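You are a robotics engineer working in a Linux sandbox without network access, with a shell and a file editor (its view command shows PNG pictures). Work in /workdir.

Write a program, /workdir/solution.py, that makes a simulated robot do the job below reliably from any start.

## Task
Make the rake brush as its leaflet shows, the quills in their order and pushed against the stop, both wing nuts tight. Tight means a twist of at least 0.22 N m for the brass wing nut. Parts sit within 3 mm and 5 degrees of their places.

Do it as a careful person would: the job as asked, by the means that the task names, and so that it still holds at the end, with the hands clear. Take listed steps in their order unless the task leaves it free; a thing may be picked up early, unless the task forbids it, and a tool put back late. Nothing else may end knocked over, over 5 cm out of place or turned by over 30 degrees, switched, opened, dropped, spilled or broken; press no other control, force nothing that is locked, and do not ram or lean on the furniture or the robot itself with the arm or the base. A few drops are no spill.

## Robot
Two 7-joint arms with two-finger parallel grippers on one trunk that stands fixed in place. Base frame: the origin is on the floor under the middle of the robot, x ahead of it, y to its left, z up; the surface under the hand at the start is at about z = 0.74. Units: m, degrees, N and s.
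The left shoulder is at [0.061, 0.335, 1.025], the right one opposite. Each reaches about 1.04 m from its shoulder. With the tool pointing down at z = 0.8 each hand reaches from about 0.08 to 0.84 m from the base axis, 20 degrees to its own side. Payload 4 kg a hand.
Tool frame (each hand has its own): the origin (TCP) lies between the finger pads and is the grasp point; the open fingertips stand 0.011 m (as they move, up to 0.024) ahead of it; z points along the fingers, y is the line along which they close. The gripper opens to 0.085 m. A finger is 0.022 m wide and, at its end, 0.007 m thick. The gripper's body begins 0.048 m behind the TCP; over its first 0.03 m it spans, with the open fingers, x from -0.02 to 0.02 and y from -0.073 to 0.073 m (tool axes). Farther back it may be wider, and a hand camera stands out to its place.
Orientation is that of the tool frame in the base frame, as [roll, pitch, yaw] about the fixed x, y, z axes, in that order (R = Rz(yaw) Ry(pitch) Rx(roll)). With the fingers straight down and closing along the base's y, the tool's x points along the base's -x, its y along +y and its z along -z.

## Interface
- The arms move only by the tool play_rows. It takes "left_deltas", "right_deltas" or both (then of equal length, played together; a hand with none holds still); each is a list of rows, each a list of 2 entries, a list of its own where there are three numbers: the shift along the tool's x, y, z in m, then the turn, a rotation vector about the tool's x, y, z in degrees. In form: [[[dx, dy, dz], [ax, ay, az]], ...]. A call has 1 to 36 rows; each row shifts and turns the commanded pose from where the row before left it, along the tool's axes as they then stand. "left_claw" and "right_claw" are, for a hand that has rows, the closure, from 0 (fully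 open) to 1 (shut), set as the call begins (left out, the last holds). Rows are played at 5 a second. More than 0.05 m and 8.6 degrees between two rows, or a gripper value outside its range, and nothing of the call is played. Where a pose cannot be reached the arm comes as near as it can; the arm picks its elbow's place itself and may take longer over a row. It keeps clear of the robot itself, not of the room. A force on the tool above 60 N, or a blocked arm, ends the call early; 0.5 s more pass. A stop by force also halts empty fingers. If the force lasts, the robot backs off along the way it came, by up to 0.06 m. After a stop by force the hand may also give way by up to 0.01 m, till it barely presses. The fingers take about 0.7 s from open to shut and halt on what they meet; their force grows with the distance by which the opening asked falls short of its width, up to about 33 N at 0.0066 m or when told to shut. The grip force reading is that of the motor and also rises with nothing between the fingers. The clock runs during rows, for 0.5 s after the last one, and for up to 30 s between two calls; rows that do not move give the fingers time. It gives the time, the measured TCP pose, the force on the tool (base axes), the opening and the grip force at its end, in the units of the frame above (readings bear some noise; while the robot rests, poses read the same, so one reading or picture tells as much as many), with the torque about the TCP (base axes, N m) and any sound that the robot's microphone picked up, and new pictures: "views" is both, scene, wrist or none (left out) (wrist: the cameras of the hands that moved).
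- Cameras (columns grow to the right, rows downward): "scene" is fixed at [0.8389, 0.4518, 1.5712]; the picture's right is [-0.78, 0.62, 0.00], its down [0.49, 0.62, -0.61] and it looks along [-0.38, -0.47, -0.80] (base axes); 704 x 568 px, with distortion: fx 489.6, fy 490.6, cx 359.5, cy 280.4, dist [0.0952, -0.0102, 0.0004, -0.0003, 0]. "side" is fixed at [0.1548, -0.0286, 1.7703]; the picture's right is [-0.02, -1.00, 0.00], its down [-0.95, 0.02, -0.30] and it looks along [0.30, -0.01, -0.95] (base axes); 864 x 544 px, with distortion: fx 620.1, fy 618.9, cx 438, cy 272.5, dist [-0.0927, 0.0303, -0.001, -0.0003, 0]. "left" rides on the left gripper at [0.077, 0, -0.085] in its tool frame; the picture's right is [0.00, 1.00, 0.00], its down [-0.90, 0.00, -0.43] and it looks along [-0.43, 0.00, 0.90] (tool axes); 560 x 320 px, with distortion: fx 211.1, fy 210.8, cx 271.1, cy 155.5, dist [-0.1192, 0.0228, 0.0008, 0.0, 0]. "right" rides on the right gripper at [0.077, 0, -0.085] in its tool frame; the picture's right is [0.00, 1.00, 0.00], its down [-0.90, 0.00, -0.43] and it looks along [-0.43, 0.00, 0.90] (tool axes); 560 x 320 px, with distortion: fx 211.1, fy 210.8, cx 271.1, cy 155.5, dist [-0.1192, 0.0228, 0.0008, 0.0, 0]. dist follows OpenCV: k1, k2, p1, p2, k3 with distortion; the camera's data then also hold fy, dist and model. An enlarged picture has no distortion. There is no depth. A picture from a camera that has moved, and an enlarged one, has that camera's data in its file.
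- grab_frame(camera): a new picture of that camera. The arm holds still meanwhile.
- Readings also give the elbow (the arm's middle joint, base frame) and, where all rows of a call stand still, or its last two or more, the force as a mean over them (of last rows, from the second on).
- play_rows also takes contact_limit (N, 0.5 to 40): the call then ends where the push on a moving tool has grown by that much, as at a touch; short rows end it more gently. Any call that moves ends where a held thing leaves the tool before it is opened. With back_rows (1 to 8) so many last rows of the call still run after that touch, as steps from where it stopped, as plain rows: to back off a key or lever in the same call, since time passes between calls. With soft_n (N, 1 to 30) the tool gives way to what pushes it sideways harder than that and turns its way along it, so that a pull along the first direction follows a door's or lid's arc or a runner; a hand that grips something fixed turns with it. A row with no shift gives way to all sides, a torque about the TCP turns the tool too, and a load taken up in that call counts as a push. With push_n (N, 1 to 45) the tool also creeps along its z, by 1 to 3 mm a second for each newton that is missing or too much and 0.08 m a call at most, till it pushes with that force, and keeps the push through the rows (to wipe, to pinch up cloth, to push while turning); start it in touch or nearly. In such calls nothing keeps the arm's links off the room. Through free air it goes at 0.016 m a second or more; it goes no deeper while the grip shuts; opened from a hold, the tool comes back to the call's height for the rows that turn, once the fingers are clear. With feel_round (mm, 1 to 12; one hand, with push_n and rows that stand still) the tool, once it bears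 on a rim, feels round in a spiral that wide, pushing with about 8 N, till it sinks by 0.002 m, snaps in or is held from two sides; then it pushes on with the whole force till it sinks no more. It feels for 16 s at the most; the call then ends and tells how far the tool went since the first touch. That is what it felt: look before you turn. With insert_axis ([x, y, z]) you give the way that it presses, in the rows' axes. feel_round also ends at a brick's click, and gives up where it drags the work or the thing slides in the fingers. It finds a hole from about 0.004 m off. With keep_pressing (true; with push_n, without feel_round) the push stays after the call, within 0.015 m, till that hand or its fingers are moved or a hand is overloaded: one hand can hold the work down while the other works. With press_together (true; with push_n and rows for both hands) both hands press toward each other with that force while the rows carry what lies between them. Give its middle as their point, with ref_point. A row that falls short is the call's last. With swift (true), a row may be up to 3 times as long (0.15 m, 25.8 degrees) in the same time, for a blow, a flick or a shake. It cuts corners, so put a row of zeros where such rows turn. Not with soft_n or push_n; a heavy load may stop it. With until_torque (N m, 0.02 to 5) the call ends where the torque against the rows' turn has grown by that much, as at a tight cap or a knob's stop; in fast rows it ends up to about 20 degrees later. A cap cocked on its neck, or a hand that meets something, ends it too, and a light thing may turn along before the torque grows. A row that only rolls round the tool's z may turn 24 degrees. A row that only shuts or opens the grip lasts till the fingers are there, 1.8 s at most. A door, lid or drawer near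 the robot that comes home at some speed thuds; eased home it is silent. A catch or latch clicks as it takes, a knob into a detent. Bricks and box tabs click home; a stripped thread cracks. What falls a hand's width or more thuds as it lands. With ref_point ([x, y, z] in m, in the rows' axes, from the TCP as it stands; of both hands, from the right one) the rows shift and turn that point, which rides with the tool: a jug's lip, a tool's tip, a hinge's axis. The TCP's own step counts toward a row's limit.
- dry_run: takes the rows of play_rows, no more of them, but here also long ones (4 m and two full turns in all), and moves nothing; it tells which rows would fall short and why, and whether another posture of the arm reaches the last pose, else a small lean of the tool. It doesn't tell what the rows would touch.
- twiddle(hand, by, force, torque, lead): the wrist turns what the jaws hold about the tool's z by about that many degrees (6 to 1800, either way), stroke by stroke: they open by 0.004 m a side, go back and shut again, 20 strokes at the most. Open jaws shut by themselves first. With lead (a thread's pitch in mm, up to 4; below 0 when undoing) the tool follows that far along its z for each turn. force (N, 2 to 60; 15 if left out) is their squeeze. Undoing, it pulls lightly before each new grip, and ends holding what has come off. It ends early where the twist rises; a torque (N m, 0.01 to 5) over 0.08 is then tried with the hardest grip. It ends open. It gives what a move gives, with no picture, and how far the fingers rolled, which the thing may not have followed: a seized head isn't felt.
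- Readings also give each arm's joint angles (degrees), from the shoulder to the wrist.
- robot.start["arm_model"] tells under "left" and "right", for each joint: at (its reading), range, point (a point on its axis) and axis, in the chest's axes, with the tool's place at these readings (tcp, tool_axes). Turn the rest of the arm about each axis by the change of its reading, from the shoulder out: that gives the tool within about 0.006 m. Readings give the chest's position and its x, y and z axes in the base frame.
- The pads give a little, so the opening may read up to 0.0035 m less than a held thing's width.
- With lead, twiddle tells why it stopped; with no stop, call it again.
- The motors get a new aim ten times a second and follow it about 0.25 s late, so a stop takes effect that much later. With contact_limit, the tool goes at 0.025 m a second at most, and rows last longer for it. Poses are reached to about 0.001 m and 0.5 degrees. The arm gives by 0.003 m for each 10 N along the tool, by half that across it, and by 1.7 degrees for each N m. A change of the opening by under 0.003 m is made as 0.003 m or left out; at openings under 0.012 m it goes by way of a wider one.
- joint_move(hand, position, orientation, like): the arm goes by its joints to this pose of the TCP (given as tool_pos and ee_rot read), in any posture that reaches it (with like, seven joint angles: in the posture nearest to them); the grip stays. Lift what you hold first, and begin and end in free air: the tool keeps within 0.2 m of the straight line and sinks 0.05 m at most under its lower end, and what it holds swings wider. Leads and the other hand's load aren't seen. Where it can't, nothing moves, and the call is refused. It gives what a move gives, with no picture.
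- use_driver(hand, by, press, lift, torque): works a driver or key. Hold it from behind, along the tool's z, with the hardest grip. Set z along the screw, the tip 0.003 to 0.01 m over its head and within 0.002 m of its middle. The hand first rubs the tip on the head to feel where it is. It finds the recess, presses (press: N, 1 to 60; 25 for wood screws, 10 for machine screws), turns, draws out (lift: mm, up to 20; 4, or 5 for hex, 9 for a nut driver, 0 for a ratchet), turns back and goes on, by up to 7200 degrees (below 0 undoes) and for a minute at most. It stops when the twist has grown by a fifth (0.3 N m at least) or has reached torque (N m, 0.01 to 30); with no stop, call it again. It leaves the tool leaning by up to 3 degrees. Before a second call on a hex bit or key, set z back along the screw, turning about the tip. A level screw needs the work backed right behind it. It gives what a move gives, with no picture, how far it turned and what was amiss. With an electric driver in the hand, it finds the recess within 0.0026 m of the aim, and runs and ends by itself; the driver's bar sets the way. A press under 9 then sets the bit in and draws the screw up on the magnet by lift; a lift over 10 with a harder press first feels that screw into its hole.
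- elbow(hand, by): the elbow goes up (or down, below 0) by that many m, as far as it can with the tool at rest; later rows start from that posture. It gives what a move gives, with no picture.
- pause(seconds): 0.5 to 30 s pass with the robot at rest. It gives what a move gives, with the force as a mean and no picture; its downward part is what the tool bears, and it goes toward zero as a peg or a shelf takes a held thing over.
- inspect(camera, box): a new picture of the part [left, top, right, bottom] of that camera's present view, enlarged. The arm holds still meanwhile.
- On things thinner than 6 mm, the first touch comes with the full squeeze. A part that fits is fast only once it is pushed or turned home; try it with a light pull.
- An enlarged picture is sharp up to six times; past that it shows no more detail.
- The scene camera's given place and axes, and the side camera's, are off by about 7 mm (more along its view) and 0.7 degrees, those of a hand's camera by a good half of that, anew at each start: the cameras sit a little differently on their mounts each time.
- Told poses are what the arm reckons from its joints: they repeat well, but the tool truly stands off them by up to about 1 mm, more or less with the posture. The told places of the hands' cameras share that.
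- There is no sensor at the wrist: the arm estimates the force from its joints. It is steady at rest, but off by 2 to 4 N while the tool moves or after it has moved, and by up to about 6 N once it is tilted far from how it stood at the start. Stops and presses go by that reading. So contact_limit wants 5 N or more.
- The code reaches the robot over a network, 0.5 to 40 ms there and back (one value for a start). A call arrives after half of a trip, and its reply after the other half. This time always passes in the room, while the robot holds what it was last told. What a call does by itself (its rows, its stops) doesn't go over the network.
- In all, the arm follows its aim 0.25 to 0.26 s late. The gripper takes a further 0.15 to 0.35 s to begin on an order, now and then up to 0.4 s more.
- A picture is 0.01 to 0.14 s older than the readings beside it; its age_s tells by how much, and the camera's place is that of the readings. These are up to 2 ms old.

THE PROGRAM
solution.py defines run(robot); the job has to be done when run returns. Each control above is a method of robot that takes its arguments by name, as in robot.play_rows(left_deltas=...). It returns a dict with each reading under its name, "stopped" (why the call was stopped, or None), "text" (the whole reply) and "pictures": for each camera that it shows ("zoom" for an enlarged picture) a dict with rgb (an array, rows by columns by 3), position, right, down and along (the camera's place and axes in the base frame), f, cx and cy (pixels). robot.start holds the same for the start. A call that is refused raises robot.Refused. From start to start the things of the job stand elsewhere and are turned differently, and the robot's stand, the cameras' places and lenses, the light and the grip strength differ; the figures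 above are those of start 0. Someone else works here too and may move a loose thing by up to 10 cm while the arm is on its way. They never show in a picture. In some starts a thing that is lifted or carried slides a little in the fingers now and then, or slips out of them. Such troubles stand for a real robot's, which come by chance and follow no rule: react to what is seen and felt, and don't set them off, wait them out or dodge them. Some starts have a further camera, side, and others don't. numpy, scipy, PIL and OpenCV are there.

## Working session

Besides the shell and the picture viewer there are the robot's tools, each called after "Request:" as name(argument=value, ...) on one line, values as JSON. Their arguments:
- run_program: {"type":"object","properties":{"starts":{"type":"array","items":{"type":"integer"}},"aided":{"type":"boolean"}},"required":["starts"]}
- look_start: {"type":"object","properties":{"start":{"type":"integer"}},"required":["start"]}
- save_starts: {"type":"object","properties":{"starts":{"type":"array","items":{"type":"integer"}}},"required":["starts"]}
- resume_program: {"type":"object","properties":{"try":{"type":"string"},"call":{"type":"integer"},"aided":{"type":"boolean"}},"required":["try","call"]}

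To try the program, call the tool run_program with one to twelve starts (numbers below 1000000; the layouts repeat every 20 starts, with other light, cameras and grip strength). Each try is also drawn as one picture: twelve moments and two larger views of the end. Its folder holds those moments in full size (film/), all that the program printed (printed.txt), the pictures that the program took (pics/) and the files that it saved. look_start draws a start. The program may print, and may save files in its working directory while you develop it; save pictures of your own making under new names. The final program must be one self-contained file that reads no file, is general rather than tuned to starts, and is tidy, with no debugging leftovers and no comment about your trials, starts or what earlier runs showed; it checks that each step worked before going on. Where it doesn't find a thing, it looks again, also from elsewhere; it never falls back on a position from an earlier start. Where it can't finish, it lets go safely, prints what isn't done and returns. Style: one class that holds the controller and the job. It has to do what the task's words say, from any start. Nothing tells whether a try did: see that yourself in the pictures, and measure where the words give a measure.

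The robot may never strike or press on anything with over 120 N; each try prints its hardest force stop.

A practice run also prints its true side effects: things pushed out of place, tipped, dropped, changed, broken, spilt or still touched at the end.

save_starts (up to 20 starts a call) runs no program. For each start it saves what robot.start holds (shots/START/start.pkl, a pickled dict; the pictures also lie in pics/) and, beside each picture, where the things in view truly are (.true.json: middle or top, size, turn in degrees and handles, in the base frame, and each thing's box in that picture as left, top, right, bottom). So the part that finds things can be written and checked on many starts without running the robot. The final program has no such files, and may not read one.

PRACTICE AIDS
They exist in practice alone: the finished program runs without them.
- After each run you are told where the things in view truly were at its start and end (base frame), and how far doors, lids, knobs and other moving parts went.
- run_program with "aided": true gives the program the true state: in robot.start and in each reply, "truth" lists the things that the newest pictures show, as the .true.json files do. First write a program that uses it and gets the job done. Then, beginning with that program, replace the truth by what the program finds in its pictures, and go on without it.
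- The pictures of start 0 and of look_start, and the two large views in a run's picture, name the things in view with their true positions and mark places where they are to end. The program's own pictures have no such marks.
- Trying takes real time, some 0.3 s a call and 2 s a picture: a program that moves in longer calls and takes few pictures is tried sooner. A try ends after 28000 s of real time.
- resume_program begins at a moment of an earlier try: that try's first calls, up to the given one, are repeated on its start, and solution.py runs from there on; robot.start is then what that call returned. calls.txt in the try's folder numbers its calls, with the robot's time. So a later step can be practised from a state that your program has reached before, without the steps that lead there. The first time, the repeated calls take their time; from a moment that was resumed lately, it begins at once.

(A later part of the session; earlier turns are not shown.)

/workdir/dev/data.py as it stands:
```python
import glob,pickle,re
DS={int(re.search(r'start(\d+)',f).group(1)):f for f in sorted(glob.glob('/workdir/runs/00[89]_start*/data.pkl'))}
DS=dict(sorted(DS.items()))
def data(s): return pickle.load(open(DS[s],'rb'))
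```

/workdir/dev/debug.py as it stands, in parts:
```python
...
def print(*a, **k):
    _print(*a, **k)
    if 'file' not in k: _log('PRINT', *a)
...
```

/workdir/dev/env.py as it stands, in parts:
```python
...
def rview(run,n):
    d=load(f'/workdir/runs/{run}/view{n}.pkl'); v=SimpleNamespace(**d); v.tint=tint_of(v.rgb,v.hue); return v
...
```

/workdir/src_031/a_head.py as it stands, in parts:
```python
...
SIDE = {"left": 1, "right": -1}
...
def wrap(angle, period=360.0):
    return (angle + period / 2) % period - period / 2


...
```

View /workdir/v/m.png

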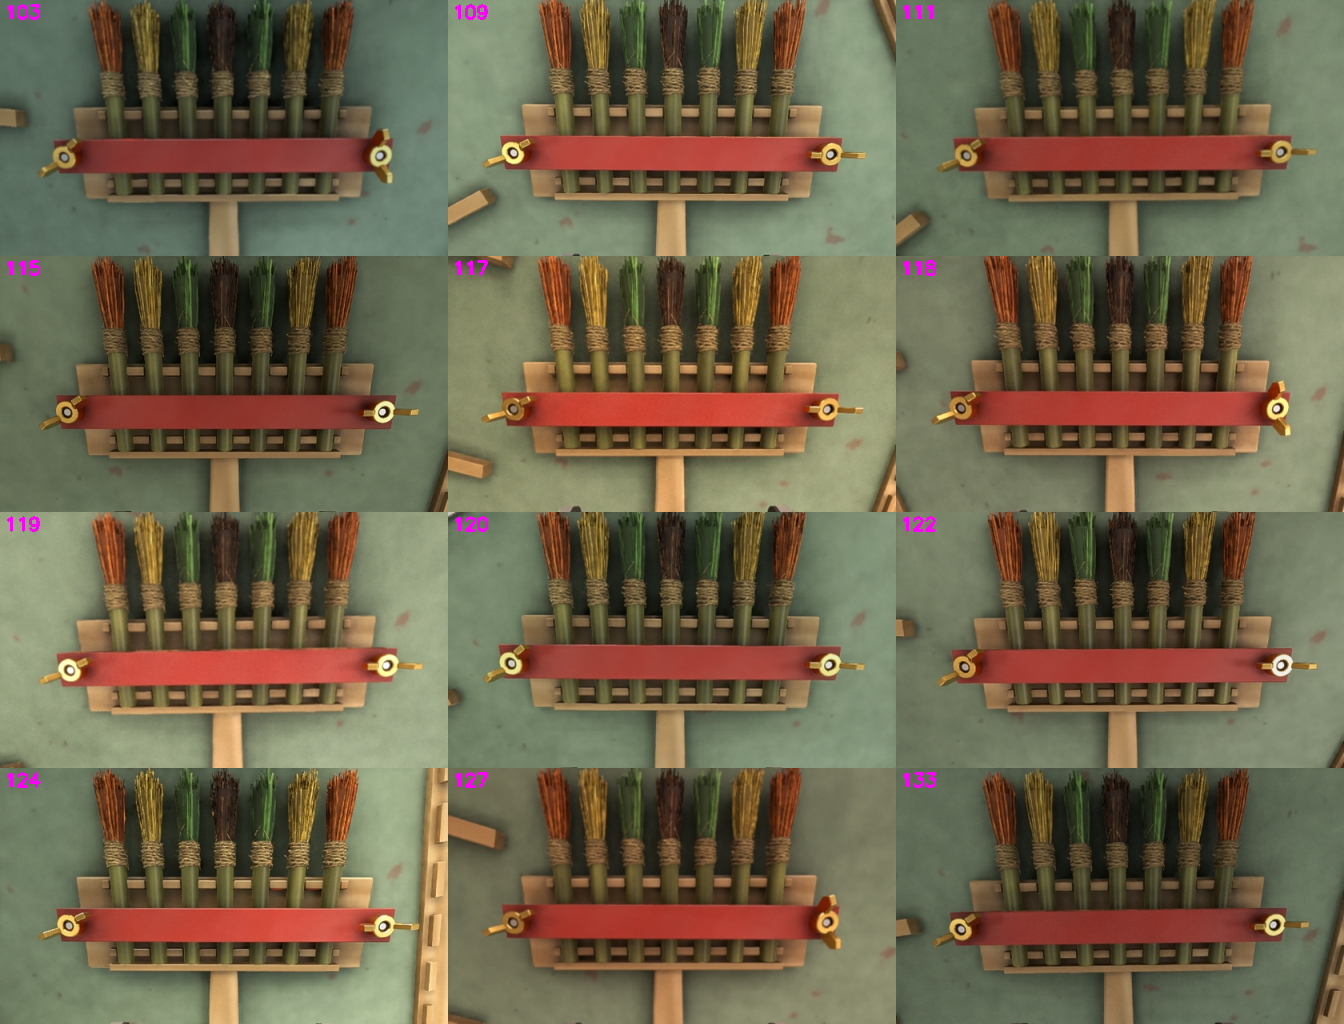

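```bash
cd /workdir && cat > dev/t28.py <<'E'
exec(open('/workdir/dev/env.py').read())
# last tightening stroke of each nut in the logged runs: torque, prying of the jaws, holder's force; the nuts' end angles
for run in [os.path.basename(r) for p in ('027_*','028_*','029_*') for r in sorted(glob.glob('runs/'+p))]:
    log=open(f'runs/{run}/log.txt').read()
    if 'brush is made' not in log: continue
    v=rview(run,max(int(re.search(r'view(\d+)',f).group(1)) for f in glob.glob(f'runs/{run}/view*.pkl')))
    pad=next(t for t in v.truth if 'paddle' in t['name']); nuts=sorted((t for t in v.truth if 'wing nut' in t['name']),key=lambda t:-t['centre'][1])
    out=[]
    for hand,nut in zip(SIDE,nuts):
        part_=log.split('== screw_down '+hand)[-1].split('== ')[0]
        R=re.findall(r'roll (\d+) .*?Tz (\S+) open (\S+) .*?oF (\S+) (\S+) (\S+)',part_); R=np.array(R,float)
        free=R[:-1][R[:-1,0]>100][:-1]
        out.append('%s ang %4.0f Tz %.2f (free %.2f) jaws %+.1f holder dF %.1f'%(hand[0],wrap(nut['yaw']-pad['yaw'],180),R[-1,1],np.median(free[:,1]) if len(free) else np.nan,R[-1,2]-R[:,2].min(),np.linalg.norm(R[-1,3:]-R[-2,3:])))
    print(run,' | '.join(out))
E
python dev/t28.py; python - <<'E'
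import glob,re,cv2,numpy as np,json
fs=sorted(glob.glob('/workdir/runs/031_start117/pics/*_zoom.png'),key=lambda f:int(re.search(r'(\d+)_zoom',f).group(1)))
print(len(fs)); ims=[]
for f in fs[50:74]:
    im=cv2.resize(cv2.imread(f),(224,128),interpolation=cv2.INTER_AREA); cv2.putText(im,re.search(r'(\d+)_zoom',f).group(1),(4,14),0,0.5,(255,0,255),1); ims.append(im)
cv2.imwrite('/workdir/v/m.png',np.vstack([np.hstack(ims[i:i+6]) for i in range(0,24,6)]))
E
```

```text
027_start1 l ang   26 Tz 0.74 (free -0.01) jaws +0.4 holder dF 0.2 | r ang   -2 Tz 1.03 (free 0.01) jaws +1.4 holder dF 0.2
027_start12 l ang   38 Tz 0.95 (free 0.15) jaws +2.0 holder dF 0.2 | r ang    0 Tz 0.86 (free 0.13) jaws +1.5 holder dF 0.0
027_start13 l ang   39 Tz 1.13 (free 0.10) jaws +1.1 holder dF 0.1 | r ang    0 Tz 0.90 (free -0.05) jaws +1.1 holder dF 0.3
027_start16 l ang   33 Tz 1.24 (free -0.22) jaws +1.2 holder dF 0.9 | r ang  -78 Tz 0.74 (free 0.00) jaws +0.0 holder dF 0.0
027_start17 l ang   27 Tz 0.80 (free 0.05) jaws +0.8 holder dF 0.3 | r ang   -1 Tz 1.16 (free 0.16) jaws +1.2 holder dF 0.2
027_start18 l ang   35 Tz 0.98 (free 0.09) jaws +1.1 holder dF 0.4 | r ang  -74 Tz 0.82 (free 0.11) jaws +1.4 holder dF 0.3
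027_start3 l ang   43 Tz 0.88 (free -0.09) jaws +0.4 holder dF 0.1 | r ang    1 Tz 0.84 (free 0.10) jaws +0.0 holder dF 1.8
028_start13 l ang   31 Tz 0.85 (free 0.18) jaws +0.3 holder dF 1.0 | r ang   -2 Tz 0.91 (free -0.04) jaws +1.1 holder dF 0.1
028_start14 l ang   37 Tz 1.05 (free -0.05) jaws +2.5 holder dF 0.5 | r ang    3 Tz 0.90 (free 0.09) jaws +2.0 holder dF 0.8
028_start24 l ang   43 Tz 0.89 (free -0.02) jaws +1.1 holder dF 0.2 | r ang   -2 Tz 0.75 (free 0.07) jaws +0.9 holder dF 0.2
028_start28 l ang   30 Tz 0.87 (free 0.07) jaws +1.3 holder dF 1.0 | r ang  -73 Tz 0.79 (free -0.16) jaws +4.4 holder dF 0.6
029_start1 l ang   20 Tz 0.81 (free 0.00) jaws +0.6 holder dF 0.4 | r ang    2 Tz 0.81 (free 0.00) jaws +1.0 holder dF 1.6
029_start10 l ang   31 Tz 0.84 (free 0.07) jaws +0.7 holder dF 0.2 | r ang  -17 Tz 0.84 (free nan) jaws +0.3 holder dF 0.7
029_start6 l ang   23 Tz 1.13 (free -0.08) jaws +0.7 holder dF 0.7 | r ang   -2 Tz 0.78 (free 0.16) jaws +0.5 holder dF 0.4
87
```

View /workdir/v/m.png

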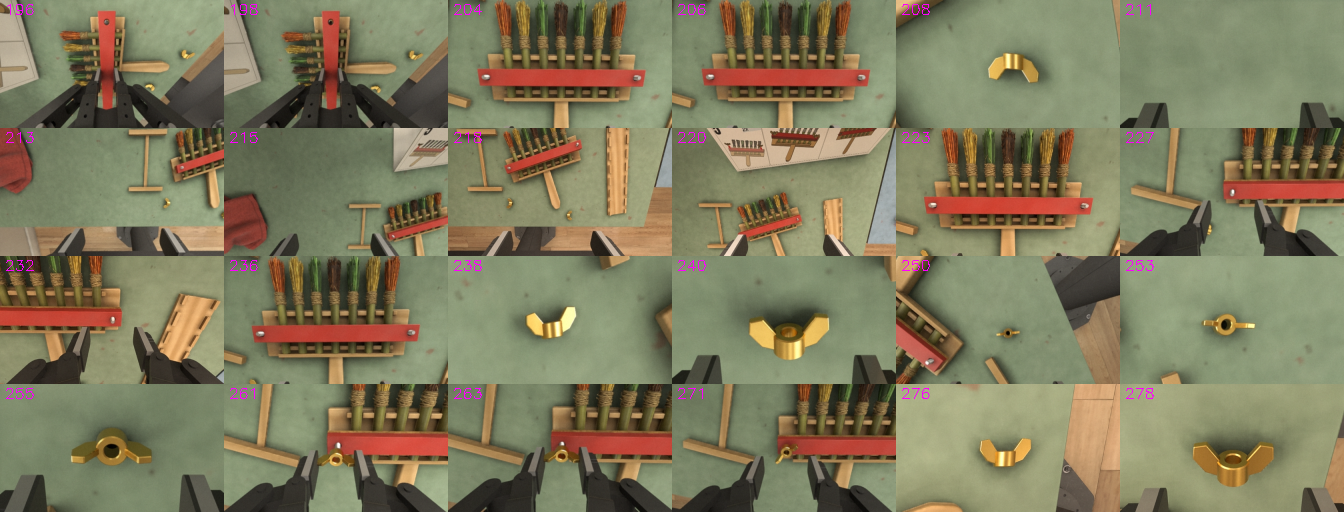

